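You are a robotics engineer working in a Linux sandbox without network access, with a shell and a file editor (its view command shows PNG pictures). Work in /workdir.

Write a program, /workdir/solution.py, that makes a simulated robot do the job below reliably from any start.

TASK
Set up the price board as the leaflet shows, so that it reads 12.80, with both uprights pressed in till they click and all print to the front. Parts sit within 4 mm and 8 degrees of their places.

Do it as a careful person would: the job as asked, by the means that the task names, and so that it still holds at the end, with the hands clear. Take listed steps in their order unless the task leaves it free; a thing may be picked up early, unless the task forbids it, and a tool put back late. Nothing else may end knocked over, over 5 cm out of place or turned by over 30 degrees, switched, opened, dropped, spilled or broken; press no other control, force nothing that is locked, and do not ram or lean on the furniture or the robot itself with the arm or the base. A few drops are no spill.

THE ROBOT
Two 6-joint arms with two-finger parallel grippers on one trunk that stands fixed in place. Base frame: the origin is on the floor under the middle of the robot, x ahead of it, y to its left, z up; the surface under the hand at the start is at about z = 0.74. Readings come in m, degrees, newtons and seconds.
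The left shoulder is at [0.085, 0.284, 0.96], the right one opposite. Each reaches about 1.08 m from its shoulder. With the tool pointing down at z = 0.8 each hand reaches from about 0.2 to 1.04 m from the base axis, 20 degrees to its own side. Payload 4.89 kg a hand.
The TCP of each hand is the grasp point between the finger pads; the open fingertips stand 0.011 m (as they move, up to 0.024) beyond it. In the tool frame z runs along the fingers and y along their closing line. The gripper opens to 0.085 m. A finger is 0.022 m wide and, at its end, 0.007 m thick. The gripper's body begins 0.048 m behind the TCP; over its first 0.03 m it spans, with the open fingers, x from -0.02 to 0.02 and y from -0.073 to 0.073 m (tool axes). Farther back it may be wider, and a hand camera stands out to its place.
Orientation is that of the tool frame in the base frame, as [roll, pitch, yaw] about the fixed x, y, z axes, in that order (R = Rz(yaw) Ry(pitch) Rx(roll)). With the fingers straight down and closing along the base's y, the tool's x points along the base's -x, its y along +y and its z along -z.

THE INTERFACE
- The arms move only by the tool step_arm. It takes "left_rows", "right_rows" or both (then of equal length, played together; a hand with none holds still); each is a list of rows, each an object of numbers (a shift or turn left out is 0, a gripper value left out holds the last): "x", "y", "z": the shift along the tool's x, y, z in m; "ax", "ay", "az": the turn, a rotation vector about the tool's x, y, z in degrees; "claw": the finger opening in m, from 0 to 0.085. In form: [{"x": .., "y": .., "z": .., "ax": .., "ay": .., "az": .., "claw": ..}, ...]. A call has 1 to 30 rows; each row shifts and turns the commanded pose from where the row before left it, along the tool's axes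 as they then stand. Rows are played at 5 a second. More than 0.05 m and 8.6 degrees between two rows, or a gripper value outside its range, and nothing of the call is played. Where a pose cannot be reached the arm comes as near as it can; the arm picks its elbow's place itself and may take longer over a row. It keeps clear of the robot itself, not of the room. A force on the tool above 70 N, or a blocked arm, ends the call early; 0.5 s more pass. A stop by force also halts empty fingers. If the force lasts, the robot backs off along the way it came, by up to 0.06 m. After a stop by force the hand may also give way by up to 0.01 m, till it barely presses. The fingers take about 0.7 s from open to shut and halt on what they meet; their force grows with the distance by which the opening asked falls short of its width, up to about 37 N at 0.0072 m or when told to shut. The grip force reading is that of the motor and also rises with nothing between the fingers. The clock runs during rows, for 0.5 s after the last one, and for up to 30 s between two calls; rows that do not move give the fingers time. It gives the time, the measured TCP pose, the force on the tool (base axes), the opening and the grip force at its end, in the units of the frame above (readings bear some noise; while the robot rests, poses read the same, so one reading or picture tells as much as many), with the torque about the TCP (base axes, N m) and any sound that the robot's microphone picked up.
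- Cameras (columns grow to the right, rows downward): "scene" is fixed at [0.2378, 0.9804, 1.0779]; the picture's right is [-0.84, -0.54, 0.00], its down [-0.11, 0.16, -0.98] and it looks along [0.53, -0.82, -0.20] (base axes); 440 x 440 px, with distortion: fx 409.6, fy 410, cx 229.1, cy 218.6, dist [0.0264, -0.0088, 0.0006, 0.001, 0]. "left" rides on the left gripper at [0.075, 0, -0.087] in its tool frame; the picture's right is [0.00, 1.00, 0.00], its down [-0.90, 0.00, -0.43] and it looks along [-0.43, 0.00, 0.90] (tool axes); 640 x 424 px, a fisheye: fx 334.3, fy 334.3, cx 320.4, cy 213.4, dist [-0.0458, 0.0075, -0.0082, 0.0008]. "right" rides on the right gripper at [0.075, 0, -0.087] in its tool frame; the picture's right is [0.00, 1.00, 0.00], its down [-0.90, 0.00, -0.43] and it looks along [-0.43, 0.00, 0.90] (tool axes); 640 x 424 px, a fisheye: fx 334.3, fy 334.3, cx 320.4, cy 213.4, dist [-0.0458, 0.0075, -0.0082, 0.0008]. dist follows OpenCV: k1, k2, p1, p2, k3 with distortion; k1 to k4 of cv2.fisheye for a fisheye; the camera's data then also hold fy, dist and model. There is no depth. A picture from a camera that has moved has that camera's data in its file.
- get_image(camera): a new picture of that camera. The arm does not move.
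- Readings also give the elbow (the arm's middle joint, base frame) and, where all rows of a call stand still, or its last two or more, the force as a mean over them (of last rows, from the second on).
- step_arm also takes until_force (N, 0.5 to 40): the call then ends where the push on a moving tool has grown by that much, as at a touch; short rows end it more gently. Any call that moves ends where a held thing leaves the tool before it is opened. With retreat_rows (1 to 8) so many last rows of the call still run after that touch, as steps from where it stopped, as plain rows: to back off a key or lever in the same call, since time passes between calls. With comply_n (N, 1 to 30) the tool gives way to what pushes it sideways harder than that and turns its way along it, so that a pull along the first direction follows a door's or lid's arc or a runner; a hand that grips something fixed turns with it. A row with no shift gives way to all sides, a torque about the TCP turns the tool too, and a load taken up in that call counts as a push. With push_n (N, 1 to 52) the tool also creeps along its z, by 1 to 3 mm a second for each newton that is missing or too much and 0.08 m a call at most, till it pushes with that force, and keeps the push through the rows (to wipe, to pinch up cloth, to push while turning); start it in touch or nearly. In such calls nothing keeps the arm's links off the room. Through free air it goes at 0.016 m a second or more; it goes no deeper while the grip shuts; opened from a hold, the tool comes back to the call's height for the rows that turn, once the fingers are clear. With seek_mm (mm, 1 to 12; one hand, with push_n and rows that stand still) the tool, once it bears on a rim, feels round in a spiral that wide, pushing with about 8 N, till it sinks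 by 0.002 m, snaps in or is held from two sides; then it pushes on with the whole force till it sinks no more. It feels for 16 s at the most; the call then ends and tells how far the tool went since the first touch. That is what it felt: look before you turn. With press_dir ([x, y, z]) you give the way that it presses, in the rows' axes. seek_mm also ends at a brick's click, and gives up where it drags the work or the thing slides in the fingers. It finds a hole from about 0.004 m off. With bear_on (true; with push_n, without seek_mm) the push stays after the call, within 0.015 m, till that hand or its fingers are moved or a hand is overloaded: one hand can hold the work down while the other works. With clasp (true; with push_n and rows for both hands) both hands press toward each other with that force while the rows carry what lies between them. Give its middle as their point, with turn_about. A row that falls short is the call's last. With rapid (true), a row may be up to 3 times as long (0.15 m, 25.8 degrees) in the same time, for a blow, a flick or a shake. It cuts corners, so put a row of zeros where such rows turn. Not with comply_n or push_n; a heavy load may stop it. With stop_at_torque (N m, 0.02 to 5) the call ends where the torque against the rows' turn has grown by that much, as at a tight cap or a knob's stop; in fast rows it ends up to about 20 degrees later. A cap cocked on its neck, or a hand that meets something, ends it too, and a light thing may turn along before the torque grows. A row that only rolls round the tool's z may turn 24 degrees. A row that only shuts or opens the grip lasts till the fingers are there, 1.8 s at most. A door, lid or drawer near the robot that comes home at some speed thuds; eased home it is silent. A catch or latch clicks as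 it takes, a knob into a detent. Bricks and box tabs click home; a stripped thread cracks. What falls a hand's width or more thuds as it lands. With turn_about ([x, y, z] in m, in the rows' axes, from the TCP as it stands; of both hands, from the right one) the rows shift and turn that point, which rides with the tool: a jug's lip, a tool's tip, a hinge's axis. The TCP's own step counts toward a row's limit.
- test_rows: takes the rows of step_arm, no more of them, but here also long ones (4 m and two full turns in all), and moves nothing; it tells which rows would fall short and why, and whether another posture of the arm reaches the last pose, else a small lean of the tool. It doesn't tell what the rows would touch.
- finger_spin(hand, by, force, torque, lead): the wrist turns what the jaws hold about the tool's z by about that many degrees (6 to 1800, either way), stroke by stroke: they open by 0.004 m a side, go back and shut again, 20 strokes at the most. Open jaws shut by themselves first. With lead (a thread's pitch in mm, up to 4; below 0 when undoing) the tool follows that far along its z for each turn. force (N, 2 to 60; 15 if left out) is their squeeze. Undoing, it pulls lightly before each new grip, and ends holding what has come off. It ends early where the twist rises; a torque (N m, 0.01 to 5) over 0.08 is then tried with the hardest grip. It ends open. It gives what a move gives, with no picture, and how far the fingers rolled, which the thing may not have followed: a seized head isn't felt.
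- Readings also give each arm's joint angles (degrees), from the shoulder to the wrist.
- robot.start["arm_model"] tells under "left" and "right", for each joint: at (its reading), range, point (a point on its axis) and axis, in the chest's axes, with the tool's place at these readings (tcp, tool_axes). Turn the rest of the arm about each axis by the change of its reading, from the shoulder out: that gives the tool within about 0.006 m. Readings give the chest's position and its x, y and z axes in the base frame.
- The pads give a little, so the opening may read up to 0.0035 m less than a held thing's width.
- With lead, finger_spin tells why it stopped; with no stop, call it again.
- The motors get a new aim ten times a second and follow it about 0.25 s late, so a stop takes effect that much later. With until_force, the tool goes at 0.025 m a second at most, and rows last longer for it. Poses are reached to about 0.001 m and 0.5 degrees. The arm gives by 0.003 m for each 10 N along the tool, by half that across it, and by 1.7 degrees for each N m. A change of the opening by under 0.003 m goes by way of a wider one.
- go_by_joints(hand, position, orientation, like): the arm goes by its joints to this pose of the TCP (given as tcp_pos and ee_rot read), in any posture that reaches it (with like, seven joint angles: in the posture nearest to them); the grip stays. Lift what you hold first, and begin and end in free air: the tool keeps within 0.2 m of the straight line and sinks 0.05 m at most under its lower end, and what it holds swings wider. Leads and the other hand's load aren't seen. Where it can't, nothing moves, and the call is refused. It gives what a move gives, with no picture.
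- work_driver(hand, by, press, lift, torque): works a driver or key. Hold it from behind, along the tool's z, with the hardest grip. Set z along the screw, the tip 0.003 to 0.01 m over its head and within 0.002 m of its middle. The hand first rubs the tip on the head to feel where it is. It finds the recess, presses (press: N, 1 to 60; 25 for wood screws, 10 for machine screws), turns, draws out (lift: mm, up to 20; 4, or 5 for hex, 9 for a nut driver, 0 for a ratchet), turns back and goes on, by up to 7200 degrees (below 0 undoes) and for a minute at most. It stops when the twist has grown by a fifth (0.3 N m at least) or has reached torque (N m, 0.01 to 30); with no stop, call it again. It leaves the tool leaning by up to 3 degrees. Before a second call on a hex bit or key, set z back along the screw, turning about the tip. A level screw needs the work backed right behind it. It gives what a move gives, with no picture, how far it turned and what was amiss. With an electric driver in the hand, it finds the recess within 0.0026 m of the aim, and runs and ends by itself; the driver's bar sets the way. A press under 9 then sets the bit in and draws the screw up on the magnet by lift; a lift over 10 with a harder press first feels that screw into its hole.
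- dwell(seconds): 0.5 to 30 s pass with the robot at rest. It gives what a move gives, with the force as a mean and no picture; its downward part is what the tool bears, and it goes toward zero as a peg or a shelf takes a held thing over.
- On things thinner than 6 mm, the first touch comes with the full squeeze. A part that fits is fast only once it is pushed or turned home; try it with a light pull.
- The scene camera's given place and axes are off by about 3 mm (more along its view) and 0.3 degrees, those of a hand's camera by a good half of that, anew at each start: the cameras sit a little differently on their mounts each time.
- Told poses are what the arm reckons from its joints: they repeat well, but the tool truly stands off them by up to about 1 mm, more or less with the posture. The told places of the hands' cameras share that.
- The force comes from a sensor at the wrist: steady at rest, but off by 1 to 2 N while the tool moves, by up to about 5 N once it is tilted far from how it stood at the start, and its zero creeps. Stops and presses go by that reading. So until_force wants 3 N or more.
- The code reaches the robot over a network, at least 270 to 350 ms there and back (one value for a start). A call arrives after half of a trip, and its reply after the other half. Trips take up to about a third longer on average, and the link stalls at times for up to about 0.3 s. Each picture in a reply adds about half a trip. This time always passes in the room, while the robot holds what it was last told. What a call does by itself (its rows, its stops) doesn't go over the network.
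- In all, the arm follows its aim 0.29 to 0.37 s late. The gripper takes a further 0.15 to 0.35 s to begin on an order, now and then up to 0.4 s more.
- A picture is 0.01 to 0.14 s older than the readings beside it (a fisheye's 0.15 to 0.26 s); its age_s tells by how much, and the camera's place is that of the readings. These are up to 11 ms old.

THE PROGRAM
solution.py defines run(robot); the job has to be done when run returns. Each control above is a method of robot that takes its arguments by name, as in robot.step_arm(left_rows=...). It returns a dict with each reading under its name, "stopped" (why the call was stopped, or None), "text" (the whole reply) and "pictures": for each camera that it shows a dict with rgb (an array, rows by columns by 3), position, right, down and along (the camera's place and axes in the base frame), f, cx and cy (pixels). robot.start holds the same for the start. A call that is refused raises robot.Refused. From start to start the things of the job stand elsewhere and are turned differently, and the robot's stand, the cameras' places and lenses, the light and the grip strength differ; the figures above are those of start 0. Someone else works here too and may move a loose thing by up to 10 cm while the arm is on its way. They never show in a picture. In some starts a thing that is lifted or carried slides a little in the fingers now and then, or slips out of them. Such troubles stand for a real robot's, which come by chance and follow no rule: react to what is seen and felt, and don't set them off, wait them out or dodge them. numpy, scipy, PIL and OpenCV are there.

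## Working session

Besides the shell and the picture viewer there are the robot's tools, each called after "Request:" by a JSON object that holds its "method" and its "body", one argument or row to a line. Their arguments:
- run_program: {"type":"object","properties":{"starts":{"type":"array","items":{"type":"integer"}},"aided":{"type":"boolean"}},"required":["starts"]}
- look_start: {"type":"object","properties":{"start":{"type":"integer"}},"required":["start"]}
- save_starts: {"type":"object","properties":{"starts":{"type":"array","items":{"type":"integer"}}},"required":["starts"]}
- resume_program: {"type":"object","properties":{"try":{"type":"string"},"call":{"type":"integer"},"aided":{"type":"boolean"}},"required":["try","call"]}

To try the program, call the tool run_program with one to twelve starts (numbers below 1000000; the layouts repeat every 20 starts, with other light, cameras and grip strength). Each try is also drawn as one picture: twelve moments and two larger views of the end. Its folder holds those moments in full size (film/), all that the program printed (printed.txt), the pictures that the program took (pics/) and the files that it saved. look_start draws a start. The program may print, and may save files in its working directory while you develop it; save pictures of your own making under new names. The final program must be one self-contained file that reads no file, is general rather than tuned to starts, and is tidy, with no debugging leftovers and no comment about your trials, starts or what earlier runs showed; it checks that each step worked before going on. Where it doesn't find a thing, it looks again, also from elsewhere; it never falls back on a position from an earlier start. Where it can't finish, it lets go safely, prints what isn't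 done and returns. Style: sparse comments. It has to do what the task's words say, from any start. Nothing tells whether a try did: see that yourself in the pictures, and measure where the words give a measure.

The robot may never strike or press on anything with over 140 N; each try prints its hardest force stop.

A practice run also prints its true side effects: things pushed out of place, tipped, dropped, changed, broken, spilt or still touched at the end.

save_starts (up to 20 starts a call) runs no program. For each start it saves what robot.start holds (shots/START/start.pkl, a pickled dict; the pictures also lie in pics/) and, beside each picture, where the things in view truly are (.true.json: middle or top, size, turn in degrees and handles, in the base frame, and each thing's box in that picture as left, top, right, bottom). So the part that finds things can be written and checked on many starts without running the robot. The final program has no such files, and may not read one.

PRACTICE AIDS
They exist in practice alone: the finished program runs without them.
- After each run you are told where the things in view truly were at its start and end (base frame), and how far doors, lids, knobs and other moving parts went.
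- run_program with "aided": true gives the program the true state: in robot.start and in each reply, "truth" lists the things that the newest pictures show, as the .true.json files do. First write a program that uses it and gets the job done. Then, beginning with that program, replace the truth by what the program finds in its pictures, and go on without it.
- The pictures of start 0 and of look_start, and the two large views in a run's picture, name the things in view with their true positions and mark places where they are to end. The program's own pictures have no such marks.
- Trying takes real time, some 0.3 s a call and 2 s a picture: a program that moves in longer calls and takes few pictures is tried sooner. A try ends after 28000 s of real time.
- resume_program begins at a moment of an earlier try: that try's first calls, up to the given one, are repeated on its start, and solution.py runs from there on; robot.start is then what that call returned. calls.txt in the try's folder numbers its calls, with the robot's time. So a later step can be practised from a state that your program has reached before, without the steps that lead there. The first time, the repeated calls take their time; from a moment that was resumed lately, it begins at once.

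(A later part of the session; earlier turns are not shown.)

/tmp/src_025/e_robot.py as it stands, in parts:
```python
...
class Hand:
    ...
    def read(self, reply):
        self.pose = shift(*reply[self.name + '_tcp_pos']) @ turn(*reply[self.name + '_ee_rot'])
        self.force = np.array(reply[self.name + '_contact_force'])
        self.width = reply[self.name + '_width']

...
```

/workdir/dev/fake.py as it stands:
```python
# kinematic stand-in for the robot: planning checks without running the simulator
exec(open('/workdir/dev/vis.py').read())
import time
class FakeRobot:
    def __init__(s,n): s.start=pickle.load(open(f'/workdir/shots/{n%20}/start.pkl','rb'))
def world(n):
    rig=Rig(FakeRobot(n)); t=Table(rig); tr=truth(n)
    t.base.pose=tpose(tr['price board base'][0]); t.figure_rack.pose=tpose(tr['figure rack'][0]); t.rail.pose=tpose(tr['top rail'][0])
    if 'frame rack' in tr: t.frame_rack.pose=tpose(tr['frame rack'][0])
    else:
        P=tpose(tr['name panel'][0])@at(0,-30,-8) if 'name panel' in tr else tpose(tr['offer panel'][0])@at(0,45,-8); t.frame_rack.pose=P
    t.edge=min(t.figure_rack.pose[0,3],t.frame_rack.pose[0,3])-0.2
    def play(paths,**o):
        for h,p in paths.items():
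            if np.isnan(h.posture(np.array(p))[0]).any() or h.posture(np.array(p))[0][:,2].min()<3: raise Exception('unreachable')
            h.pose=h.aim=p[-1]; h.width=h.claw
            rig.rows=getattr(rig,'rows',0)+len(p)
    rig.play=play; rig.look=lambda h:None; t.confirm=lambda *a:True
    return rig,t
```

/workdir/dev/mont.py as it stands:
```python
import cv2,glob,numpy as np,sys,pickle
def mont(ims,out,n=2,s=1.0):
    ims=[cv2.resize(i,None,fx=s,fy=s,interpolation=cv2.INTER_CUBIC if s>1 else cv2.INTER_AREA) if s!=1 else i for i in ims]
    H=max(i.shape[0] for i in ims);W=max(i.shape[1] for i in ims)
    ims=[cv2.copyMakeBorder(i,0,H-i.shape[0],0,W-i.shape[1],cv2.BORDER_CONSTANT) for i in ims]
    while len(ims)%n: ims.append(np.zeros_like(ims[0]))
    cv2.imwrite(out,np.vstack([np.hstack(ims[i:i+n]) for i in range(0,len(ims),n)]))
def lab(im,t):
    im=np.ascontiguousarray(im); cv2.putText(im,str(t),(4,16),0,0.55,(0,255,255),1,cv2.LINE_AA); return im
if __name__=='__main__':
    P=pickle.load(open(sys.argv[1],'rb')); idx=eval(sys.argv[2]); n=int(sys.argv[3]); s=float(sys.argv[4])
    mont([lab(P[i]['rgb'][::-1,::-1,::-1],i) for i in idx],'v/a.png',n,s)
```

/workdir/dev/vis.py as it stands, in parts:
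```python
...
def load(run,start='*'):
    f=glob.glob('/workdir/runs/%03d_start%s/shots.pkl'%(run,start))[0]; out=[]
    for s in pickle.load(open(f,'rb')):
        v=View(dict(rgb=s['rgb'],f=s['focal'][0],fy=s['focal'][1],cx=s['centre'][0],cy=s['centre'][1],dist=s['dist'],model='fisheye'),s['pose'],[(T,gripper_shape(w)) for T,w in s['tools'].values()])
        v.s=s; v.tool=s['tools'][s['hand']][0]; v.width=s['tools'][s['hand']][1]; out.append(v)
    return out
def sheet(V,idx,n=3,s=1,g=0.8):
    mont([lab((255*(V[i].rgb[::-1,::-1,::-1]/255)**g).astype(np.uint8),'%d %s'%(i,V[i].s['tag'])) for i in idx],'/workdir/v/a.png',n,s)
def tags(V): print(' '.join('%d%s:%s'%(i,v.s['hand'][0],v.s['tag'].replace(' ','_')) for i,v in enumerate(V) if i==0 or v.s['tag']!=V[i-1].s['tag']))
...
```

```bash
cd /workdir && cat mc.sh mk.sh ev.sh lg.sh; ls dev; cat dev/mc.py 2>/dev/null | head -80; cat dev/dbg.py; cat dev/e10.py dev/e12.py
```

```text
#!/bin/bash
cd /workdir; export OMP_NUM_THREADS=1 OPENBLAS_NUM_THREADS=1
timeout ${T:-560} python3 dev/mc.py "list($1)[0::2]" $2 > /tmp/mc0.txt 2>&1 &
timeout ${T:-560} python3 dev/mc.py "list($1)[1::2]" $2 > /tmp/mc1.txt 2>&1; wait
#!/bin/sh
cd /workdir; cat src/*.py dev/dbg.py dev/$1.py > solution.py
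#!/bin/sh
# events only
for d in /workdir/runs/$1_start*; do s=${d##*start}; echo "== $s"; /workdir/lg.sh $1 $s | grep -v -E 'heard: snap|bring -5 True|close True|PART|^ ?[0-9]+ base' | awk '!/ sight/ || /MOVED/' | head -${2:-30}; done
#!/bin/sh
# usage: lg.sh run start from to
grep -v '^ *$' /workdir/runs/$1_start$2/printed.txt | sed 's/stops so far: [0-9]*, the hardest at [0-9]* N *|* *//' | grep -v '!! \[\[' | awk -v a=${3:-0} -v b=${4:-99999} '($1+0>=a && $1+0<=b) || $1+0==0' | sed -E 's/ +/ /g; s/\[ /[/g; s/np.float64//g' | cut -c1-${5:-170}
crop.py
dbg.py
drop.py
e1.py
e10.py
e11.py
e12.py
e2.py
e3.py
e4.py
e5.py
e6.py
e7.py
e8.py
e9.py
ed.py
fake.py
fi.py
fk.py
geo.py
lib0.py
light.py
lk.py
lk2.py
m1.py
m2.py
mc.py
mont.py
pd.py
ps.py
rg.py
rl.py
sk.py
t.py
t1.py
t2.py
up.py
vis.py
# planning check: a part lies somewhere after a fall; perception is taken as perfect
import sys; ARGS=sys.argv[1:]; sys.argv=sys.argv[:1]; __name__='x'
exec(open('/workdir/dev/fk.py').read())
import traceback
PIC=dict(rgb=np.zeros((424,640,3),np.uint8),f=334.3,cx=320,cy=213,dist=[-0.0458,0.0075,-0.0082,0.0008],model='fisheye')
def likeness(mark,view,pose):
    to_eye = apply(inv(pose), view.pose[:3, 3]) - mark.points.mean(0)
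    if mark.normal @ to_eye < 0.4 * np.linalg.norm(to_eye) or view.clear(apply(pose, mark.points[::5])).mean() < 0.5: return None
    return 0.9 if apart(pose,view.true)[1]<5 else 0.1
def rest(t,part,rng,where):
    sh=part.shape; solids=[s for s in t.solids(but=[part]) if np.linalg.norm(s[0][:2,3]-where[:2])<0.4]
    pts=sh.skin[np.linspace(0,len(sh.skin)-1,150).astype(int)]
    def pen(P):
        w=carry(P,pts); least=w[...,2].min(1)-t.z
        for T,s in solids: least=np.minimum(least,s.distance(apply(inv(T),w)).min(1))
        return least
    def depth(P): return min([gap(P,sh,*s) for s in solids]+[1])
    sides=[T for T in Rotation.create_group('O').as_matrix() if np.abs(T[2])@sh.size<0.03]
    for _ in range(50):
        P=shift(where[0]+rng.normal()*.04,where[1]+rng.normal()*.04,t.z+0.3)@turn(z=rng.uniform(0,360)); P[:3,:3]=P[:3,:3]@sides[rng.integers(len(sides))]; P=P@shift(*-sh.middle)
        Ps=np.array([shift(z=-d)@P for d in np.arange(0,0.31,0.002)]); k=np.argmax(pen(Ps)<0.001); P=Ps[max(k-1,0)]
        for lap in range(25):
            Q=scatter(np.tile(P,(80,1,1)),np.array((1.5,1.5,1.5,2,2,2))*(1 if lap<18 else .3),sh.middle,rng); Q[0]=P
            c=carry(Q,sh.middle[None])[:,0,2]+1e3*np.maximum(-pen(Q),0); P=Q[c.argmin()]
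        if apply(P,sh.middle)[2]<t.z+0.065 and depth(P)>-0.0008 and t.holds(apply(P,sh.middle)-(0.03,0,0)): return P
def setup(seed):
    rng=np.random.default_rng(seed); n=int(rng.integers(20)); rig,t=world(n); m=BaseMover(t); f=fakefit(rig,t); LOG.clear()
    t.base.pose=planar(*m.stand()[0],0.74)
    if floor_gap(flat(t.base.pose),m.obstacles())<0.02 or n==17: t.rail.pose=t.frame_rack.pose@at(*RAIL_HOME)
    jobs=f.fittings(); i=int(rng.integers(len(jobs))) if len(ARGS)<2 else int(rng.choice(eval(ARGS[1]))); job=jobs[i]; part=job.part
    for j in jobs[:i]: j.part.pass_to(t.base); j.part.pose=f.seat(j)
    if not part.marks:
        w,th,h=part.shape.size/MM; low=30 if part is t.star else 16*(i<5); pts=face_points((0,-th/2,(low+h)/2),(w-6,0,h-low-6)); part.marks=[Mark(pts[part.shape.distance(pts)<MM],np.array([0,-1,0]))]
    a,b=part.pose[:3,3],f.seat(job)[:3,3]; P=rest(t,part,rng,a+(b-a)*rng.uniform(0,1))
    ways=turnings(part.shape); S=dict(way=ways[rng.integers(len(ways))])
    def look(h):
        v=View(PIC,h.pose@h.mount,[(x.pose,gripper_shape(x.width)) for x in rig.hands]); v.true=part.pose@S['way']; return v
    rig.look=look
    def seek(p,likely=()):
        t.doubts=[(P,p.shape)]; f.finder.tour(); p.pose=P; vs=f.finder.close_views(P,p.shape); LOG.append('views %d'%len(vs))
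        if len(vs)<2: raise Exception('no close views')
        for v in vs: v.screens+=t.solids()
        p.lost,p.fallen,t.doubts=False,True,[]; p.sightings=[(v,P) for v in vs]
    f.finder.seek=seek
    def held(p):
        LOG.append('meet')
        if p.sightings is not None: p.sightings+=[(look(h),p.pose) for h in rig.hands]
    f.handler.sight_held=held
    oslides=f.handler.slides
    def slides(p): S['moves']=oslides(p); return S['moves']
    f.handler.slides=slides; onudge=f.handler.nudge
    def nudge(p):
        nonlocal P
        og=rig.go
        def go(h,*r,**k):
            if k.get('until_force'): og(h,at(z=8)@r[0]); return 'touch'
            if k.get('step')==0.006: S['move']=r[0][:3,3]-h.aim[:3,3]
            return og(h,*r,**k)
        rig.go=go
        try: onudge(p)
        finally: rig.go=og
        LOG.append('nudge%s'%(S['move'][:2]/MM).round()); P=shift(*S['move'])@P
        Ps=[at(z=-d)@P for d in range(60)]
        P=next((Q for Q in Ps if apply(Q,p.shape.skin)[:,2].min()<t.z+0.0007 or min(gap(Q,p.shape,*s) for s in t.solids())<0.0007),P)
    f.handler.nudge=nudge
    def rem(p): f.finder.tour(); p.pass_to(None); p.lost=True
    f.finder.remember=rem
    return n,rig,t,f,job,P
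def _ti(self,*a):
    Exception.__init__(self,*a); LOG.append('T:'+a[0][:40])
    if sum(l.startswith('T:') for l in LOG)>3: raise Exception('gave up')
Trouble.__init__=_ti
if ARGS:
  for seed in eval(ARGS[0]):
    n,rig,t,f,job,P=setup(seed); t0=time.time()
    if P is None: continue
    try: f.fit_part(job); r='ok'
    except Exception as e: r='FAIL '+repr(e)[:50]
    L=[l.split(' c')[0].split(':')[-1] if not l.startswith('T:') else l for l in LOG if 'watch' not in l[:8]]
    print(seed,'L%d'%n,job.part.name,(apply(P,job.part.shape.middle)/MM).round(),P[2,:3].round(1),r,'%.0fs'%(time.time()-t0),' '.join(dict.fromkeys(L)) if r!='ok' else ' '.join(L),flush=True)

import pickle, time as _time, traceback
np.set_printoptions(precision=1,suppress=True,linewidth=200)
SHOTS=[]; CASES=[]; G={}
def log(*a): print('%4d'%G['rig'].reply['time'] if 'rig' in G else '',*a)
def d6(A,B): return untwist(inv(A)@B)/np.repeat([MM,DEG],3)
def wrapm(cls,name):
    def deco(f):
        old=getattr(cls,name); setattr(cls,name,lambda self,*a,**k:f(old,self,*a,**k))
    return deco
@wrapm(Table,'__init__')
def _(old,self,rig): old(self,rig); G['rig']=rig; G['table']=self
@wrapm(Rig,'look')
def _(old,self,hand,*a,**k):
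    v=old(self,hand,*a,**k); t=G['table']; v.no=len(SHOTS)
    for th in self.reply.get('truth',{}).get('things',[]) if isinstance(self.reply.get('truth'),dict) else self.reply.get('truth',[]): G.setdefault('truth',{}).setdefault(th['name'],[]).append((len(SHOTS),th))
    SHOTS.append(dict(hand=hand.name,rgb=v.rgb.astype(np.uint8),focal=v.focal,centre=v.centre,dist=v.dist,pose=v.pose.copy(),mend=hand.mend.copy(),
       tools={h.name:(h.pose.copy(),h.width) for h in self.hands},joints={h.name:self.reply[h.name+'_joint angles'] for h in self.hands},t=self.reply['time'],tag=G.get('tag',''),edge=t.edge,
       things=[(x.name,x.pose if x in t.known() else None,getattr(x.carrier,'name',None)) for x in t.things]))
    return v
@wrapm(Rig,'take')
def _(old,self,reply):
    old(self,reply)
    ex=[l.split('; the commanded')[0] for l in reply['text'].split('\n') if not l.startswith(('left','right','chest','time','truth')) and l.strip() and 'as much as was asked' not in l and 'stops so far' not in l and 'picture' not in l.lower()]
    if reply.get('stopped'): G['stop']=(reply['stopped'][:60],[(h.pose.copy(),h.force) for h in self.hands])
    if ex: log('!!',' | '.join(ex)[:160],[(h.pose[:3,3]/MM).round().tolist()+[round(h.width/MM,1)] for h in self.hands])
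_print=print
def print(*a,**k):
    import sys
    if a and a[0] in ('Stopped:','The hands are not clear:') and not isinstance(a[1],Trouble): _print(traceback.format_exc()[-900:])
    _print(*a,**k)
def _tinit(self,*a): Exception.__init__(self,*a); log('TROUBLE',*a)
Trouble.__init__=_tinit
@wrapm(Table,'measure')
def _(old,self,views,bodies,*a,**k):
    r=old(self,views,bodies,*a,**k); G.setdefault('meas',[]).append((bodies,[getattr(v,'no',-1) for v in views])); return r
def meas():
    if not G['meas']: return ''
    bs,nos=max(G['meas'],key=lambda m:list(m[0].values())[-1].seen*list(m[0].values())[-1].match)
    return '#%s '%nos[0]+' '.join('%s %.2f/%d'%(t.name[:2],b.match,b.seen) for t,b in bs.items())
def f1(v): return '['+' '.join('%.1f'%x for x in np.ravel(v))+']'
@wrapm(Thing,'credit')
def _(old,self,body,views):
    G['like']=max([G.get('like',-1)]+[s for s in [likeness(m,v,body.pose) for m in self.marks for v in views] if s is not None]); return old(self,body,views)
@wrapm(Fitter,'sight')
def _(old,self,job,*a,**k):
    G['meas']=[]; G['like']=-1; p=job.part.pose; G['tag']='sight '+job.part.name; r=old(self,job,*a,**k)
    m=d6(p,job.part.pose)
    log('  sight' if r else '  NOSIGHT',meas(),'L%.2f'%G['like'],'MOVED '+f1(m) if np.abs(m).max()>2 else '','at',f1(d6(self.seat(job),job.part.pose))); return r
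@wrapm(Fitter,'watch')
def _(old,self,job,hand,*a):
    r=old(self,job,hand,*a)
    if not r: log('  NOWATCH')
    return r
@wrapm(Handler,'sight_held')
def _(old,self,part):
    G['meas']=[]; G['like']=-1; p=part.pose; G['tag']='held '+part.name; old(self,part); log('  held',meas(),'L%.2f'%G['like'],f1(d6(p,part.pose)))
@wrapm(Fitter,'bring')
def _(old,self,job,h,f):
    r=old(self,job,h,f)
    if r or h<0: log('  bring',h,bool(r),f1(d6(self.seat(job),job.part.pose)))
    return r
@wrapm(Fitter,'fit_part')
def _(old,self,job):
    G['tag']='ref '+job.part.name; G['job']=job; log('PART',job.part.name,'call',G['calls']); save_state(job); old(self,job)
@wrapm(Fitter,'press')
def _(old,self,job,hand): log('  PRESS',self.offset(job)); old(self,job,hand)
@wrapm(Fitter,'misplaced')
def _(old,self,jobs):
    G['meas']=[]; G['tag']='final'; r=old(self,jobs); bs=G['meas'][-1][0]; log('final',' '.join('%s %.2f/%.1f'%(j.part.name[:2],bs[j.part].match,apart(bs[j.part].pose,self.seat(j))[0]/MM) for j in jobs if j.part in bs)); return r
@wrapm(Handler,'close_on')
def _(old,self,hand,part,grip):
    G['tag']='take '+part.name; G['stop']=None; r=old(self,hand,part,grip); g=grip.pose
    if not r and G['stop']: log('  stop',G['stop'][0],f1(d6(part.pose@g,G['stop'][1][hand.side<0][0])),[f1(x[1]) for x in G['stop'][1]])
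    log('  close',r,hand.name,'w %.1f/%.1f'%(hand.width/MM,grip.width/MM),'feels'*int(grip.feels),'c','xyz'[np.abs(g[:3,1]).argmax()],'d',f1(g[:3,2]),f1(g[:3,3]/MM),'world',f1(hand.pose[:3,2]),'off',f1(d6(part.pose@g,hand.pose)[:3]) if r else ''); return r
@wrapm(Handler,'meet')
def _(old,self,part,visits):
    t0=_time.process_time(); r=old(self,part,visits); log('  meet',len(visits),r,[(h.pose[:3,3]/MM,h.pose[:3,2]) for h in self.rig.hands],'%.0fs'%(_time.process_time()-t0)); return r
@wrapm(Handler,'recognise')
def _(old,self,part):
    if part.sightings is None: return []
    sc=[[likeness(m,v,p@w) for m in part.marks for v,p in part.sightings] for w in turnings(part.shape)]
    r=old(self,part); log('  recognise',len(r),[[round(float(s),2) for s in row if s is not None] for row in sc]); return r
@wrapm(Finder,'seek')
def _(old,self,part,*a):
    G['tag']='seek '+part.name; case=dict(name=part.name,index=self.table.things.index(part),first=len(SHOTS),before=[v.no for v in self.before],vacated=self.vacated[0],likely=list(a[0]) if a else [],marks=[(m.points,m.normal,m.shades) for m in part.marks],tries=[])
    CASES.append(case); t0=_time.process_time(); old(self,part,*a); case['pose']=part.pose
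    log('  found',apply(part.pose,part.shape.middle)/MM,'up',part.pose[2,:3].round(2).tolist(),'%.0fs'%(_time.process_time()-t0))
@wrapm(Finder,'pin_down')
def _(old,self,part,views,region,poses,likely):
    G['meas']=[]; r=old(self,part,views,region,poses,likely); CASES[-1]['tries'].append(([v.no for v in views],poses,r[0].pose)); log('  pin',meas(),'region %.2f %.2f'%(region(poses[:1])[0],region(r[0].pose[None])[0]),apply(r[0].pose,part.shape.middle)/MM); return r
@wrapm(Handler,'nudge')
def _(old,self,part): log('  NUDGE'); old(self,part)
@wrapm(BaseMover,'step')
def _(old,self): log('base',flat(self.base.pose)*[1000,1000,1]); old(self)
def dump(): pickle.dump(SHOTS,open('shots.pkl','wb')); pickle.dump(dict(cases=CASES,states=G.get('states'),truth=G.get('truth'),marks=[[(m.points,m.normal,m.shades) for m in t.marks] for t in G['table'].things]),open('cases.pkl','wb'))
class Counter:
    def __init__(s,r): s._r=r; G['calls']=0
    def __getattr__(s,n):
        v=getattr(s._r,n)
        if n in ('step_arm','get_image','dwell','go_by_joints','test_rows'):
            def f(*a,**k): G['calls']+=1; return v(*a,**k)
            return f
        return v
def save_state(job):
    t=G['table']
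    G.setdefault('states',{})[G['calls']]=dict(job=t.things.index(job.part),edge=t.edge,
      things=[(x.name,x.pose,t.things.index(x.carrier) if x.carrier else None,[(m.points,m.normal,m.shades) for m in x.marks]) for x in t.things],
      hands=[{k:v for k,v in h.__dict__.items()} for h in t.rig.hands])
def load_state(robot,run,call):
    S=pickle.load(open('/workdir/runs/%s/cases.pkl'%run,'rb'))['states'][call]
    rig=Rig.__new__(Rig); rig.robot=robot; rig.reply=dict(robot.start,time=robot.start.get('time',0)); rig.clicked=False; rig.hands=[]
    for d in S['hands']: h=Hand.__new__(Hand); h.__dict__.update(d); rig.hands.append(h)
    rig.left,rig.right=rig.hands; t=Table(rig); t.edge=S['edge']
    for x,(n,p,c,ms) in zip(t.things,S['things']): x.name=n; x.carrier=None; x.offset=p; x.marks=[Mark(*m) for m in ms]
    for x,(n,p,c,ms) in zip(t.things,S['things']): x.pass_to(None if c is None else t.things[c])
    f=Fitter(t); jobs=f.fittings(); i=[j.part for j in jobs].index(t.things[S['job']])
    for j in jobs[:i]: f.join(j)
    return t,f,jobs,i
_run=run
def run(robot):
    robot=Counter(robot)
    try: _run(robot)
    except Exception: print(traceback.format_exc()[-900:])
    dump(); log('cpu %.0f'%_time.process_time())
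    print((' '*100+'\n')*22)
# practice only: lets each listed part go once while it is carried to its seat
DROP=dict(parts=None,done=set(),rng=None,now=False,share=(0.25,0.95))
@wrapm(Fitter,'line_up')
def _(old,self,job,attempt):
    if DROP['rng'] is None: DROP['rng']=np.random.default_rng(int(self.rig.robot.start.get('pictures',{}).get('left',{}).get('f',1)*1e3)%100000+DROP.get('seed',0))
    DROP['now']=id(job) not in DROP['done'] and (DROP['parts'] is None or any(k in job.part.name for k in DROP['parts'])); DROP['done'].add(id(job))
    return old(self,job,attempt)
@wrapm(Rig,'play')
def _(old,self,paths,**o):
    h=list(paths)[0]
    if DROP['now'] and h.holds and len(paths)==1:
        DROP['now']=False; p=paths[h]; k=max(1,int(len(p)*DROP['rng'].uniform(*DROP['share'])))
        old(self,{h:p[:k]}); w=h.holds; h.holds=0; h.claw=w+0.004; old(self,{h:p[k:k+2]+[p[min(k+1,len(p)-1)]]}); log('DROP at',f1(h.pose[:3,3]/MM))
        h.claw=0.0; old(self,{h:[h.aim]}); h.holds=w; self.check_holds(); return old(self,{h:p[k+2:] or p[-1:]})
    return old(self,paths,**o)
@wrapm(Fitter,'fit_part')
def _(old,self,job):
    try: old(self,job)
    except Trouble:
        log('FAILED',job.part.name); self.table.doubts=[]
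        if self.handler.holder(job.part) or job.clicks or job.part is self.table.rail or job.part is self.table.name_panel: raise
DROP['parts']=['panel','rail','star']; DROP['seed']=1; DROP['share']=(0.1,0.95)
def resume(robot,run,call,case=None):
    t,f,jobs,i=load_state(robot,run,call); rig=t.rig
    for h in rig.hands: h.read(robot.start); h.aim=h.pose; h.claw=min(h.width,OPEN); h.holds=0
    t.base.surveyed=t.base.pose; p=jobs[i].part; f.finder.vacated=(p.pose,p.shape)
    if case is not None:
        C=pickle.load(open('/workdir/runs/%s/cases.pkl'%run,'rb'))['cases'][case]; S=pickle.load(open('/workdir/runs/%s/shots.pkl'%run,'rb'))
        f.finder.before=[View(dict(rgb=s['rgb'],f=s['focal'][0],fy=s['focal'][1],cx=s['centre'][0],cy=s['centre'][1],dist=s['dist'],model='fisheye'),s['pose'],[(T,gripper_shape(w)) for T,w in s['tools'].values()]) for s in [S[k] for k in C['before']]]
        for v,k in zip(f.finder.before,C['before']): v.no=k
        p.pass_to(None); p.pose=C['pose']; p.fallen=True; del S
    return t,f,jobs,i
def _run(robot):
    t,f,jobs,i=resume(robot,'027_start28',327,1); rig=t.rig; p=jobs[i].part; H=f.handler; print(p.name,p.pose[:3,3]/MM)
    move,hand,tool=next((move,*pr) for move in H.slides(p)[:8] for pr in H.presses(p,move) if t.passable(pr[0],[at(z=3)@pr[1],at(z=35)@pr[1],at(z=3)@pr[1],shift(*move)@at(z=3)@pr[1]],0.0015,width=0.0,but=[p],arms=False))
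    print('move',move/MM,hand.name,tool[:3,3]/MM,tool[:3,2])
    t.travel(hand,at(z=35)@tool,0.0)
    def st(k): print(k,f1(hand.pose[:3,3]/MM),f1(hand.aim[:3,3]/MM),f1(hand.force),rig.reply['stopped'])
    st('over'); rig.go(hand,at(z=-8)@tool,step=0.004,until_force=6); st('touch')
    for k in range(2): rig.go(hand,shift(*move*0.08)@hand.aim,step=0.006); st('slide')
    for k in range(3): rig.go(hand,shift(*move*0.08)@hand.aim,step=0.004,push_n=10); st('push')
    rig.go(hand,at(z=35)@hand.pose); p.lose(); f.finder.seek(p)
```

```bash
cd /workdir && cat dev/vis.py dev/crop.py dev/fk.py; ls runs | tail -30; cp -r src /tmp/src_028
```

```text
import sys,pickle,json,glob,os
sys.path.insert(0,'/workdir/dev')
from mont import mont,lab
for _f in sorted(glob.glob('/workdir/src/*.py')): exec(compile(open(_f).read(),_f,'exec'))
np.set_printoptions(precision=2,suppress=True,linewidth=170)
MOUNT0=shift(0.075,0,-0.0878); MOUNT0[:3,:3]=np.array([[0,1,0],[-0.9027,0,-0.4302],[-0.4302,0,0.9027]]).T
def mkview(p,width=0.085):
    T=camera_pose(p); tool=T@inv(MOUNT0)
    if 'read' in p:
        h=min(['left','right'],key=lambda h:np.linalg.norm(p['read'][h+'_tcp_pos']-tool[:3,3])); width=p['read'][h+'_width']
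    return View(p,screens=[(tool,gripper_shape(width))])
def draw(view,bodies,s=2,crop=None,g=0.7,flip=True,dots=True):
    im=(255*(view.rgb[:,:,::-1]/255)**g).astype(np.uint8); im=cv2.resize(im,None,fx=s,fy=s,interpolation=cv2.INTER_CUBIC)
    solids=[(b.pose,b.shape) for b in bodies]; al=[]
    for b in bodies:
        if not len(b.shape.edges): continue
        t=Trace(view,b,solids,3)
        if not t.size: continue
        f,w=t.peaks(1.0); al.append(t.uv)
        for uv,n,ff,ww in zip(t.uv,t.normal,f,w):
            d=np.array([n[1],-n[0]])*2
            P=lambda q:tuple(np.round(((q+0.5)*s-0.5)*16).astype(int))
            cv2.line(im,P(uv-d),P(uv+d),(0,255,0) if abs(ff)<1 and ww>0.3 else (255,0,255),1,cv2.LINE_AA,4)
    if crop is True and al:
        al=np.vstack(al); crop=[max(0,al[:,0].min()-15),max(0,al[:,1].min()-15),al[:,0].max()+15,al[:,1].max()+15]
    if crop is not None and crop is not True: im=im[int(crop[1]*s):int(crop[3]*s),int(crop[0]*s):int(crop[2]*s)]
    return np.ascontiguousarray(im[::-1,::-1]) if flip and view.fisheye else im
def truth(s):
    th={}
    for c in ['scene','left','right']:
        for t in json.load(open(f'/workdir/shots/{s%20}/pics/000_{c}.true.json'))['things']:
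            th[(t['name'],tuple(t['centre']))]=t
    out={}
    for k,t in th.items(): out.setdefault(k[0],[]).append(t)
    return out
def tpose(t): return planar(t['centre'][0],t['centre'][1],t['yaw'],t['foot_top_z'][0])
def ortho(view,T,ur,vr,res=0.25,g=0.7,step=10):
    U,V=np.meshgrid(np.arange(ur[0],ur[1],res),np.arange(vr[1],vr[0],-res))
    im=view.sample(view.project(apply(T,np.stack([U,V,0*U],-1)*MM)))[:,:,::-1]
    im=np.ascontiguousarray((255*np.clip(im/255,0,1)**g).astype(np.uint8))
    for u in np.arange(np.ceil(ur[0]/step),ur[1]/step)*step:
        x=int(round((u-ur[0])/res)); cv2.line(im,(x,0),(x,8),(0,255,0)); cv2.putText(im,'%d'%u,(x-10,20),0,0.35,(0,255,0))
    for v in np.arange(np.ceil(vr[0]/step),vr[1]/step)*step:
        y=int(round((vr[1]-v)/res)); cv2.line(im,(0,y),(8,y),(0,255,0)); cv2.putText(im,'%d'%v,(10,y+4),0,0.35,(0,255,0))
    return im
from scipy.optimize import least_squares
def fitdims(build,D,free,groups,laps=3,extra=[],cam=(1.0,0.15),tie=True):
    """groups: list of (views, pose). Fits dims, poses and cameras."""
    D=dict(D); groups=[[v,T] for v,T in groups]
    for lap in range(laps):
        sh=build(D); obs=[]
        for gi,g in enumerate(groups):
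            b=Body(sh,g[1],(3,3,0.01,0.01,0.01,1),reach=8 if lap==0 else 2); 
            for v in g[0]:
                if not hasattr(v,'p0'): v.p0=v.pose
                v.pose=v.p0 if lap==0 else v.pose
            fit(g[0],[b],cam); g[1]=b.pose
            for v in g[0]:
                t=Trace(v,b,[(b.pose,sh)],4)
                if not t.size: continue
                f,w=t.peaks(2.0 if lap==0 else 1.2); obs.append((gi,v,t,f,w))
        def un(x):
            d=dict(D); d.update(zip(free,x[:len(free)])); return d
        n=len(free)
        def res(x):
            s=build(un(x)); r=[]
            for k,(gi,v,t,f,w) in enumerate(obs):
                P=s.edges[t.edge,0]*(1-t.along[:,None])+s.edges[t.edge,1]*t.along[:,None]
                c=x[n+6*k:n+6*k+6]; Tc=v.pose@twist(c*np.repeat([MM,DEG],3))
                r.append(np.sqrt(w)*(((v.project(apply(groups[gi][1],P),Tc)-t.uv)*t.normal).sum(1)-f))
                r.append(0.3*untwist(inv(v.p0)@Tc)/np.repeat([cam[0]*MM,cam[1]*DEG],3))
            return np.concatenate(r+[(x[:n]-[D[k] for k in free])*0.05])
        x=least_squares(res,np.r_[[D[k] for k in free],np.zeros(6*len(obs))],loss='soft_l1',f_scale=0.3,max_nfev=15).x
        D=un(x)
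        for k,o in enumerate(obs): o[1].pose=o[1].pose@twist(x[n+6*k:n+6*k+6]*np.repeat([MM,DEG],3))
        r=res(x); print('lap',lap,'med',np.median(np.abs(r[r!=0])).round(3))
    print({k:round(float(D[k]),2) for k in free})
    return D,groups
def load(run,start='*'):
    f=glob.glob('/workdir/runs/%03d_start%s/shots.pkl'%(run,start))[0]; out=[]
    for s in pickle.load(open(f,'rb')):
        v=View(dict(rgb=s['rgb'],f=s['focal'][0],fy=s['focal'][1],cx=s['centre'][0],cy=s['centre'][1],dist=s['dist'],model='fisheye'),s['pose'],[(T,gripper_shape(w)) for T,w in s['tools'].values()])
        v.s=s; v.tool=s['tools'][s['hand']][0]; v.width=s['tools'][s['hand']][1]; out.append(v)
    return out
def sheet(V,idx,n=3,s=1,g=0.8):
    mont([lab((255*(V[i].rgb[::-1,::-1,::-1]/255)**g).astype(np.uint8),'%d %s'%(i,V[i].s['tag'])) for i in idx],'/workdir/v/a.png',n,s)
def tags(V): print(' '.join('%d%s:%s'%(i,v.s['hand'][0],v.s['tag'].replace(' ','_')) for i,v in enumerate(V) if i==0 or v.s['tag']!=V[i-1].s['tag']))
def restore(run,start,i,V=None,C=None):
    """A table as it was known at shot i."""
    V=V or load(run,start); s=V[i].s
    C=C or pickle.load(open('/workdir/runs/%03d_start%d/cases.pkl'%(run,start),'rb'))
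    class R: pass
    r=R(); r.start=pickle.load(open(f'/workdir/shots/{start%20}/start.pkl','rb'))
    rig=Rig(r); t=Table(rig); t.edge=s['edge']
    for h in rig.hands: h.pose,h.width=s['tools'][h.name]; h.aim=h.pose; h.claw=min(h.width,OPEN); h.joints=s['joints'][h.name]
    for x,(n,p,c),ms in zip(t.things,s['things'],C['marks']):
        x.name=n; x.carrier=None; x.offset=p if p is not None else np.eye(4); x.lost=p is None; x.marks=list(MARKS.get(x.shape,())) or [Mark(*m) for m in ms]
    by={x.name:x for x in t.things[:3]}; by.update({h.name:h for h in rig.hands})
    for x,(n,p,c) in zip(t.things,s['things']):
        x.pass_to(by.get(c))
        if c in ('left','right'): by[c].holds=by[c].width
    t.base.surveyed=t.base.pose
    for x,seat in zip(t.uprights+[t.rail],[(SOCKET_X,SOCKET_Y,SEAT),(-SOCKET_X,SOCKET_Y,SEAT),(0,SOCKET_Y,UPRIGHT_TOP-16)]):
        if x.carrier is t.base and not x.lost and s['tag'].split(' ',1)[-1]!=x.name: x.offset=at(*seat); t.frame.append(x)
    return rig,t,V
exec(open('/workdir/dev/vis.py').read())
def crops(V,idx,P,r=80,s=2.5,n=3,bodies=None):
    ims=[]
    for i in idx:
        v=V[i]; u=v.project(np.array(P)*MM); x,y=int(np.clip(u[0],r,640-r)),int(np.clip(u[1],r,424-r))
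        im=draw(v,bodies(i) if bodies else [],s,[x-r,y-r,x+r,y+r])
        ims.append(lab(im,str(i)))
    mont(ims,'/workdir/v/a.png',n,1)
exec(open('/workdir/dev/fake.py').read())
import sys
def fakefit(rig,t):
    f=Fitter(t); f.read_tiles=lambda:dict(zip('871024',t.tiles)); f.sight=lambda *a,**k:True
    t.locate=lambda *a:None
    h=f.handler
    oc=h.close_on
    def close_on(hand,part,grip):
        rig.grip=lambda hh,c:(setattr(hh,'claw',c),setattr(hh,'width',max(c,grip.width) if c==0 else c))
        g=grip.pose; LOG.append('%s:%s c%s d%s p%s'%(part.name[:6],hand.name[0],np.round(g[:3,1]).astype(int),g[:3,2].round(1),(g[:3,3]/MM).round()))
        return oc(hand,part,grip)
    h.close_on=close_on
    def play(paths,**o):
        for hh,p in paths.items():
            if np.isnan(hh.posture(np.array(p))[0]).any() or hh.posture(np.array(p))[0][:,2].min()<3: raise Exception('unreachable')
            hh.pose=hh.aim=p[-1]; hh.width=max(hh.claw,hh.holds)
            rig.rows=getattr(rig,'rows',0)+len(p)
    rig.play=play
    def finish(job): job.part.pose=f.seat(job); return True
    f.finish=finish
    h.sight_held=lambda p:None
    f.finder.remember=lambda part:(f.finder.tour(),setattr(f.finder,'vacated',(part.pose,part.shape)))
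    ow=f.watch
    def watch(job,hand,*a):
        r=ow(job,hand,*a); o=rig.other(hand); e=apply(inv(t.base.pose),(o.pose@o.mount)[:3,3])/MM-np.array([*job.seat[:2],job.mouth])
        LOG.append('  watch %s:%s b%.0f r%.0f d%.0f'%(job.part.name[:4],r,np.degrees(np.arctan2(e[0],-e[1])),np.degrees(np.arcsin(e[2]/np.linalg.norm(e))),np.linalg.norm(e))); return r
    f.watch=watch
    return f
LOG=[]
if __name__=='__main__':
  for n in eval(sys.argv[1]):
    rig,t=world(n); m=BaseMover(t); t0=time.time(); f=fakefit(rig,t); LOG.clear()
    try:
        if m.rail_in_the_way(): f.clear_rail(); t.rail.pose=planar(*flat(t.rail.pose),0.748)
        t.base.pose=planar(*m.stand()[0],0.74)
        jobs=f.fittings()
        for job in jobs: f.fit_part(job)
        f.let_go()
    except Trouble as e: print('TROUBLE',e)
    print(n,'%.1fs'%(time.time()-t0),rig.rows); 
    for l in LOG: 
        k=l.split(':',1)
        if l not in globals().setdefault('SEEN',set()): print('   ',l); SEEN.add(l)
023_start149
023_start166
023_start172
023_start29
023_start31
024_start24
024_start28
024_start29
024_start31
025_start109
025_start114
025_start122
025_start138
025_start139
025_start149
025_start166
025_start172
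026_start104
026_start108
026_start113
026_start115
026_start131
026_start139
026_start166
027_start28
027_start29
027_start31
027_start45
027_start52
028_start28
```

```bash
cd /workdir && export OMP_NUM_THREADS=1 OPENBLAS_NUM_THREADS=1 && cat > /tmp/a.py <<'E'
exec(open('/workdir/dev/crop.py').read())
V=load(28,28); tags(V)
idx=[i for i,v in enumerate(V)][-3:]
sheet(V,idx,2,1.2)
E
python3 /tmp/a.py
```

```text
0l:seek_offer_panel
```

View /workdir/v/a.png

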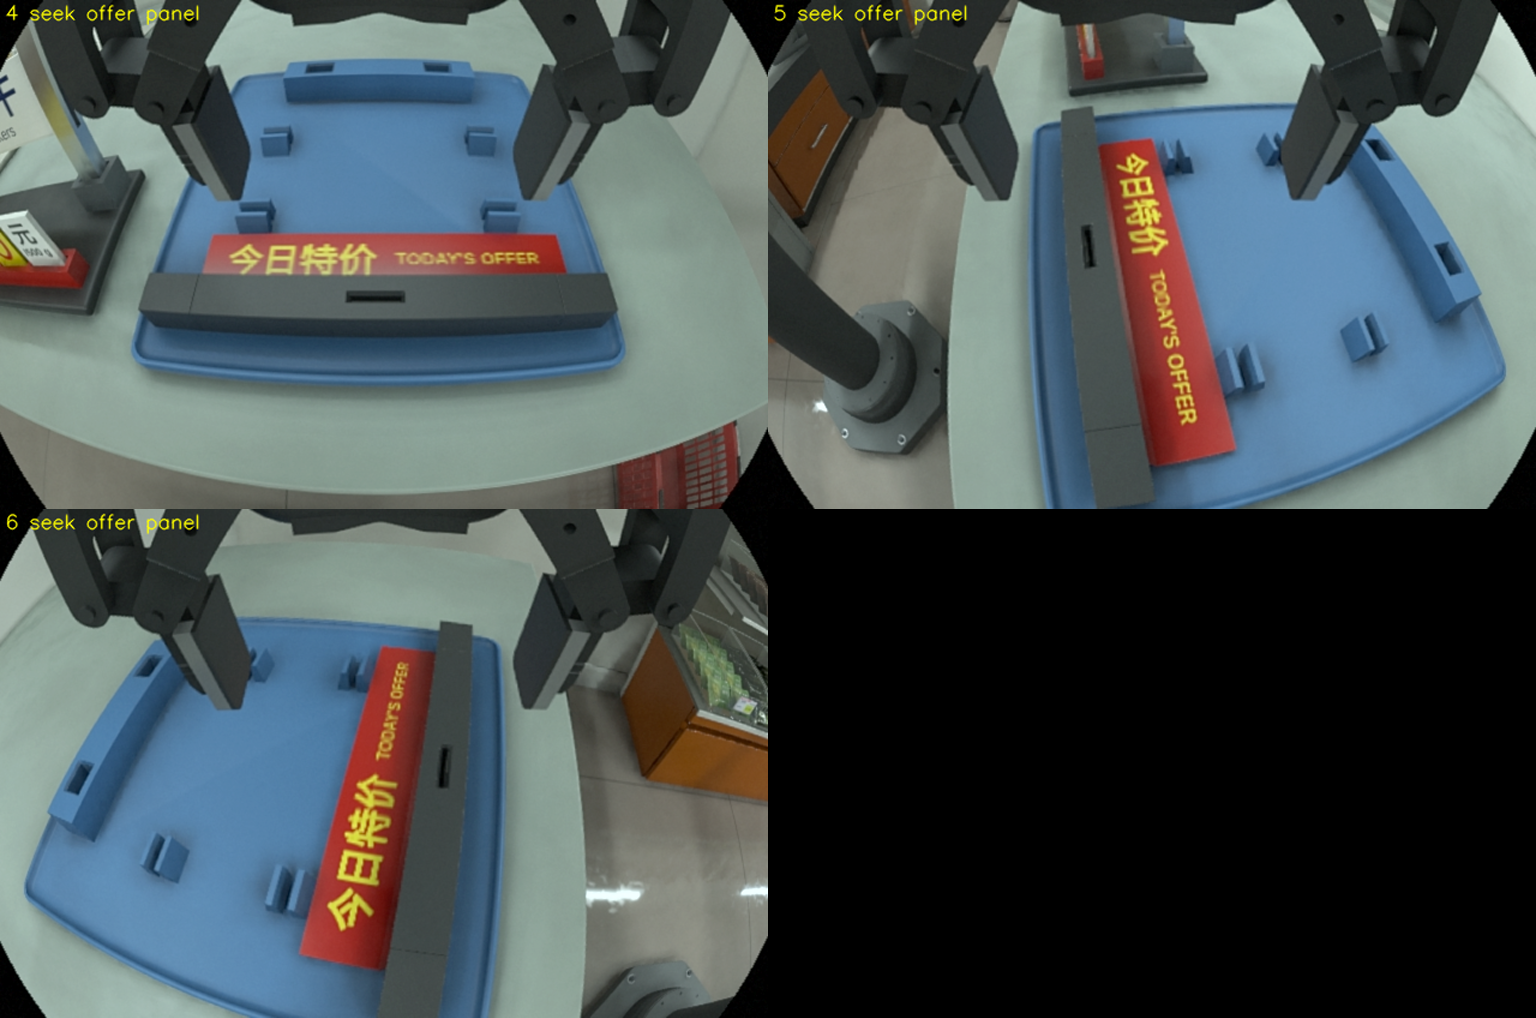

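```bash
cd /workdir && for d in runs/02[3-7]_start*; do n=${d#runs/}; awk '/PART star/{f=1} f' $d/printed.txt | grep -E 'close|stop |NUDGE|found|DROP' | sed -E 's/ +/ /g' | cut -c1-150 | sed "s/^/$n /" | awk '{a[NR]=$0} /w .*\/(69|48|52|24)/{k=1} END{if(k) for(i=1;i<=NR;i++) print a[i]}'; done | head -70
```

```text
024_start29 1022 close True left w 2.8/3.0 c y d [0.0 0.0 -1.0] [0.0 0.0 75.1] world [-0.0 0.0 -1.0] off [-0.5 0.4 1.1]
024_start29 1031 DROP at [704.2 43.8 1090.5]
024_start29 1140 found [704.4 46.1 991.6] up [-0.01, -0.15, 0.99] 27s
024_start29 1160 close True left w 3.1/3.0 c y d [0.0 0.0 -1.0] [0.0 0.0 75.1] world [-0.1 0.0 -1.0] off [0.3 1.9 0.2]
024_start29 1509 found [733.2 35.7 756.6] up [0.0, 1.0, 0.03] 23s
024_start29 1530 close True left w 24.1/24.0 feels c x d [0.0 -0.7 0.7] [0.0 23.2 1.6] world [-0.5 -0.6 -0.6] off [-0.0 -0.2 2.7]
024_start29 1574 close True right w 3.1/3.0 c y d [0.0 0.0 -1.0] [0.0 0.0 75.1] world [-0.0 0.9 -0.4] off [0.3 -0.9 0.3]
027_start31  942 close True left w 2.9/3.0 c y d [0.0 0.0 -1.0] [0.0 0.0 75.1] world [0.0 -0.0 -1.0] off [-0.2 -0.3 -0.0]
027_start31  950 DROP at [711.6 -15.2 1090.6]
027_start31 1036 found [709. -12. 992.8] up [0.0, -0.13, 0.99] 38s
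027_start31 1111 TROUBLE the star fell and was not found again
027_start31 1201 found [708.4 -11.7 992.8] up [-0.01, -0.14, 0.99] 34s
027_start31 1226 close True left w 2.9/3.0 c y d [0.0 0.0 -1.0] [0.0 0.0 75.1] world [-0.1 0.0 -1.0] off [0.8 2.2 -1.3]
027_start31 1396 found [788.6 -7.9 744.1] up [-0.0, -1.0, 0.02] 51s
027_start31 1428 close False right w 85.2/69.0 feels c x d [0.0 1.0 -0.3] [0.0 -17.9 52.3] world [-0.2 -0.0 -1.0] off 
027_start31 1574 found [787.4 -7.2 743.9] up [0.01, 1.0, 0.03] 58s
027_start31 1604 close True left w 70.1/69.0 feels c z d [0.4 0.9 -0.3] [-0.0 -18.9 56.0] world [-0.3 -0.4 -0.9] off [0.5 0.0 3.5]
027_start31 1630 close True right w 3.1/3.0 c y d [-1.0 0.0 -0.3] [39.1 0.0 47.8] world [-0.1 0.9 -0.4] off [-0.3 -2.3 0.8]
027_start31 1669 close True left w 3.1/3.0 c y d [0.0 0.0 -1.0] [-12.0 0.0 75.1] world [-0.3 -0.4 -0.9] off [-0.6 -0.2 0.7]
027_start31 1846 found [747. 60.3 754.9] up [0.04, -0.97, -0.25] 49s
027_start31 1884 stop stopped in row 1 (left hand): the held thing left the tool; [-0.4 -0.0 -7.7 -0.8 0.3 0.2] ['[3.3 3.1 3.5]', '[-0.2 -0.5 -0.5]']
027_start31 1884 close False left w 85.2/69.0 feels c x d [0.0 1.0 0.0] [0.0 -15.7 56.0] world [-0.2 -0.1 -1.0] off 
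027_start31 2032 TROUBLE the star fell and was not found again
027_start31 2187 found [755.5 40.4 754.1] up [0.03, -0.98, -0.22] 58s
027_start31 2219 close True left w 70.1/69.0 feels c x d [0.1 1.0 -0.2] [1.6 -17.9 52.7] world [-0.4 -0.2 -0.9] off [0.6 0.2 3.9]
027_start31 2288 close True right w 3.1/3.0 c y d [0.0 0.0 -1.0] [0.0 0.0 75.1] world [0.0 0.8 -0.6] off [-0.2 0.4 0.3]
027_start31 2439 found [ 734.6 -129.4 783.1] up [0.47, -0.39, -0.79] 44s
027_start31 2463 close True right w 3.1/3.0 c y d [-0.9 0.0 0.5] [39.4 0.0 61.2] world [0.4 0.5 -0.8] off [-0.2 -0.6 -0.1]
027_start31 2508 close True left w 2.9/3.0 c y d [0.3 0.0 -1.0] [10.1 0.0 75.7] world [0.0 -0.8 -0.5] off [-1.8 -1.1 0.1]
027_start31 2699 found [714.8 -58.8 785.7] up [0.87, -0.02, 0.49] 55s
027_start31 2699 NUDGE
027_start31 2850 found [714.7 -59.7 785.5] up [-0.88, -0.02, 0.47] 53s
027_start31 2850 NUDGE
027_start31 3023 TROUBLE the star fell and was not found again
027_start31 3023 TROUBLE the star is not fitted: the star fell and was not found again
027_start45  961 close True left w 3.2/3.0 c y d [0.0 0.0 -1.0] [0.0 0.0 75.1] world [-0.0 0.0 -1.0] off [-0.5 0.9 0.1]
027_start45  969 DROP at [691.6 50.7 1091.8]
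027_start45 1049 TROUBLE the star fell and was not found again
027_start45 1134 found [690. 51.2 992.8] up [-0.01, -0.15, 0.99] 34s
027_start45 1239 found [690.6 49.4 992.2] up [0.03, -0.13, 0.99] 40s
027_start45 1261 close True left w 3.2/3.0 c y d [0.0 0.0 -1.0] [0.0 0.0 75.1] world [-0.1 -0.0 -1.0] off [1.6 2.4 -1.2]
027_start45 1354 found [823.4 12.6 744.7] up [-0.02, -1.0, 0.02] 18s
027_start45 1389 close True right w 24.0/24.0 feels c x d [0.0 1.0 -0.3] [0.0 -25.0 10.2] world [-0.2 0.1 -1.0] off [-0.8 -0.3 2.4]
027_start45 1417 close True left w 3.2/3.0 c y d [0.0 0.0 -1.0] [-12.0 0.0 75.1] world [-0.0 -0.3 -0.9] off [-0.2 -1.1 -0.4]
027_start45 1495 found [821. -2.8 744.6] up [0.01, 1.0, 0.01] 21s
027_start45 1529 close False right w 70.1/48.0 feels c x d [0.0 0.9 -0.5] [0.0 -23.0 46.4] world [0.0 0.5 -0.9] off 
027_start45 1568 found [835.5 -1.4 744.4] up [-0.01, -1.0, 0.01] 18s
027_start45 1596 close False right w 70.4/48.0 feels c x d [0.0 0.9 -0.5] [0.0 -23.0 46.4] world [0.0 0.5 -0.9] off 
027_start45 1638 found [847.7 1.6 744.3] up [-0.01, -1.0, 0.02] 17s
027_start45 1671 close False right w 84.8/69.0 feels c z d [0.0 1.0 0.0] [0.0 -15.7 56.0] world [0.0 -0.0 -1.0] off 
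027_start45 1708 found [859.8 -12.5 744.3] up [-0.01, -1.0, 0.02] 18s
027_start45 1739 close True right w 24.0/24.0 feels c x d [0.0 1.0 0.0] [0.0 -23.0 12.0] world [0.0 -0.0 -1.0] off [0.0 -0.3 2.0]
027_start45 1763 close True left w 2.9/3.0 c y d [0.0 0.0 -1.0] [12.0 0.0 75.1] world [0.1 -0.5 -0.9] off [-1.2 -0.5 -0.7]
027_start45 1872 found [806.9 45.5 744.4] up [0.02, 1.0, 0.02] 19s
027_start45 1899 close False right w 70.1/48.0 feels c x d [0.0 0.7 -0.7] [0.0 -21.5 52.5] world [-0.1 0.7 -0.7] off 
027_start45 1944 found [824.3 53.3 744.3] up [-0.02, -1.0, 0.02] 19s
027_start45 1979 close False right w 70.1/48.0 feels c x d [0.0 0.7 -0.7] [0.0 -21.5 52.5] world [-0.1 0.7 -0.7] off 
027_start45 2019 found [843. 61.9 743.9] up [0.03, 1.0, 0.02] 21s
027_start45 2050 close True right w 69.6/69.0 feels c x d [-0.3 0.7 -0.7] [2.1 -18.3 60.5] world [0.2 0.7 -0.7] off [-0.5 -1.0 3.5]
027_start45 2114 found [844.1 184.4 743.3] up [0.01, -1.0, 0.03] 20s
027_start45 2114 NUDGE
027_start45 2274 found [844.2 184.5 743.5] up [-0.0, 1.0, 0.03] 56s
027_start45 2274 NUDGE
027_start45 2332 found [844.4 184.4 743.5] up [0.0, 1.0, 0.03] 20s
027_start45 2332 NUDGE
027_start45 2395 found [844.3 184.3 743.5] up [-0.01, 1.0, 0.03] 19s
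027_start45 2395 NUDGE
```

```bash
cd /workdir && awk '$0 ~ /^ *[0-9]+/' runs/027_start31/calls.txt | awk '{print}' | grep -n -E ' 14(1[0-9]|2[0-9])\.' | cut -c1-200 | head -20; echo; grep -E ' 16(5[5-9]|6[0-9]|7[0-2])\.' runs/027_start45/calls.txt | cut -c1-200; ./lg.sh 027 31 1396 1430; ./lg.sh 027 45 1638 1675
```

```text
589:589 1413.5 s step_arm
590:590 1413.8 s get_image
591:591 1415.3 s step_arm
592:592 1419.4 s step_arm
593:593 1420.7 s step_arm
594:594 1423.4 s step_arm
595:595 1425.9 s step_arm
596:596 1428.0 s step_arm

692 1656.3 s step_arm
693 1656.5 s get_image
694 1658.1 s step_arm
695 1662.2 s step_arm
696 1663.5 s step_arm
697 1666.3 s step_arm
698 1668.8 s step_arm
699 1671.0 s step_arm
1396 pin #242 st 0.00/0 region -0.03 -0.01 [771.2 278.6 728.4]
1396 found [788.6 -7.9 744.1] up [-0.0, -1.0, 0.02] 51s
1396 recognise 0 [[0.82, 0.88, 0.79], []]
1428 close False right w 85.2/69.0 feels c x d [0.0 1.0 -0.3] [0.0 -17.9 52.3] world [-0.2 -0.0 -1.0] off 
Not in place: star
1638 pin #277 st 0.77/57 region 0.69 0.68 [847.7 1.6 744.3]
1638 found [847.7 1.6 744.3] up [-0.01, -1.0, 0.02] 17s
1638 recognise 0 [[0.85, 0.9, 0.87], []]
1671 close False right w 84.8/69.0 feels c z d [0.0 1.0 0.0] [0.0 -15.7 56.0] world [0.0 -0.0 -1.0] off 
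Not in place: star
```

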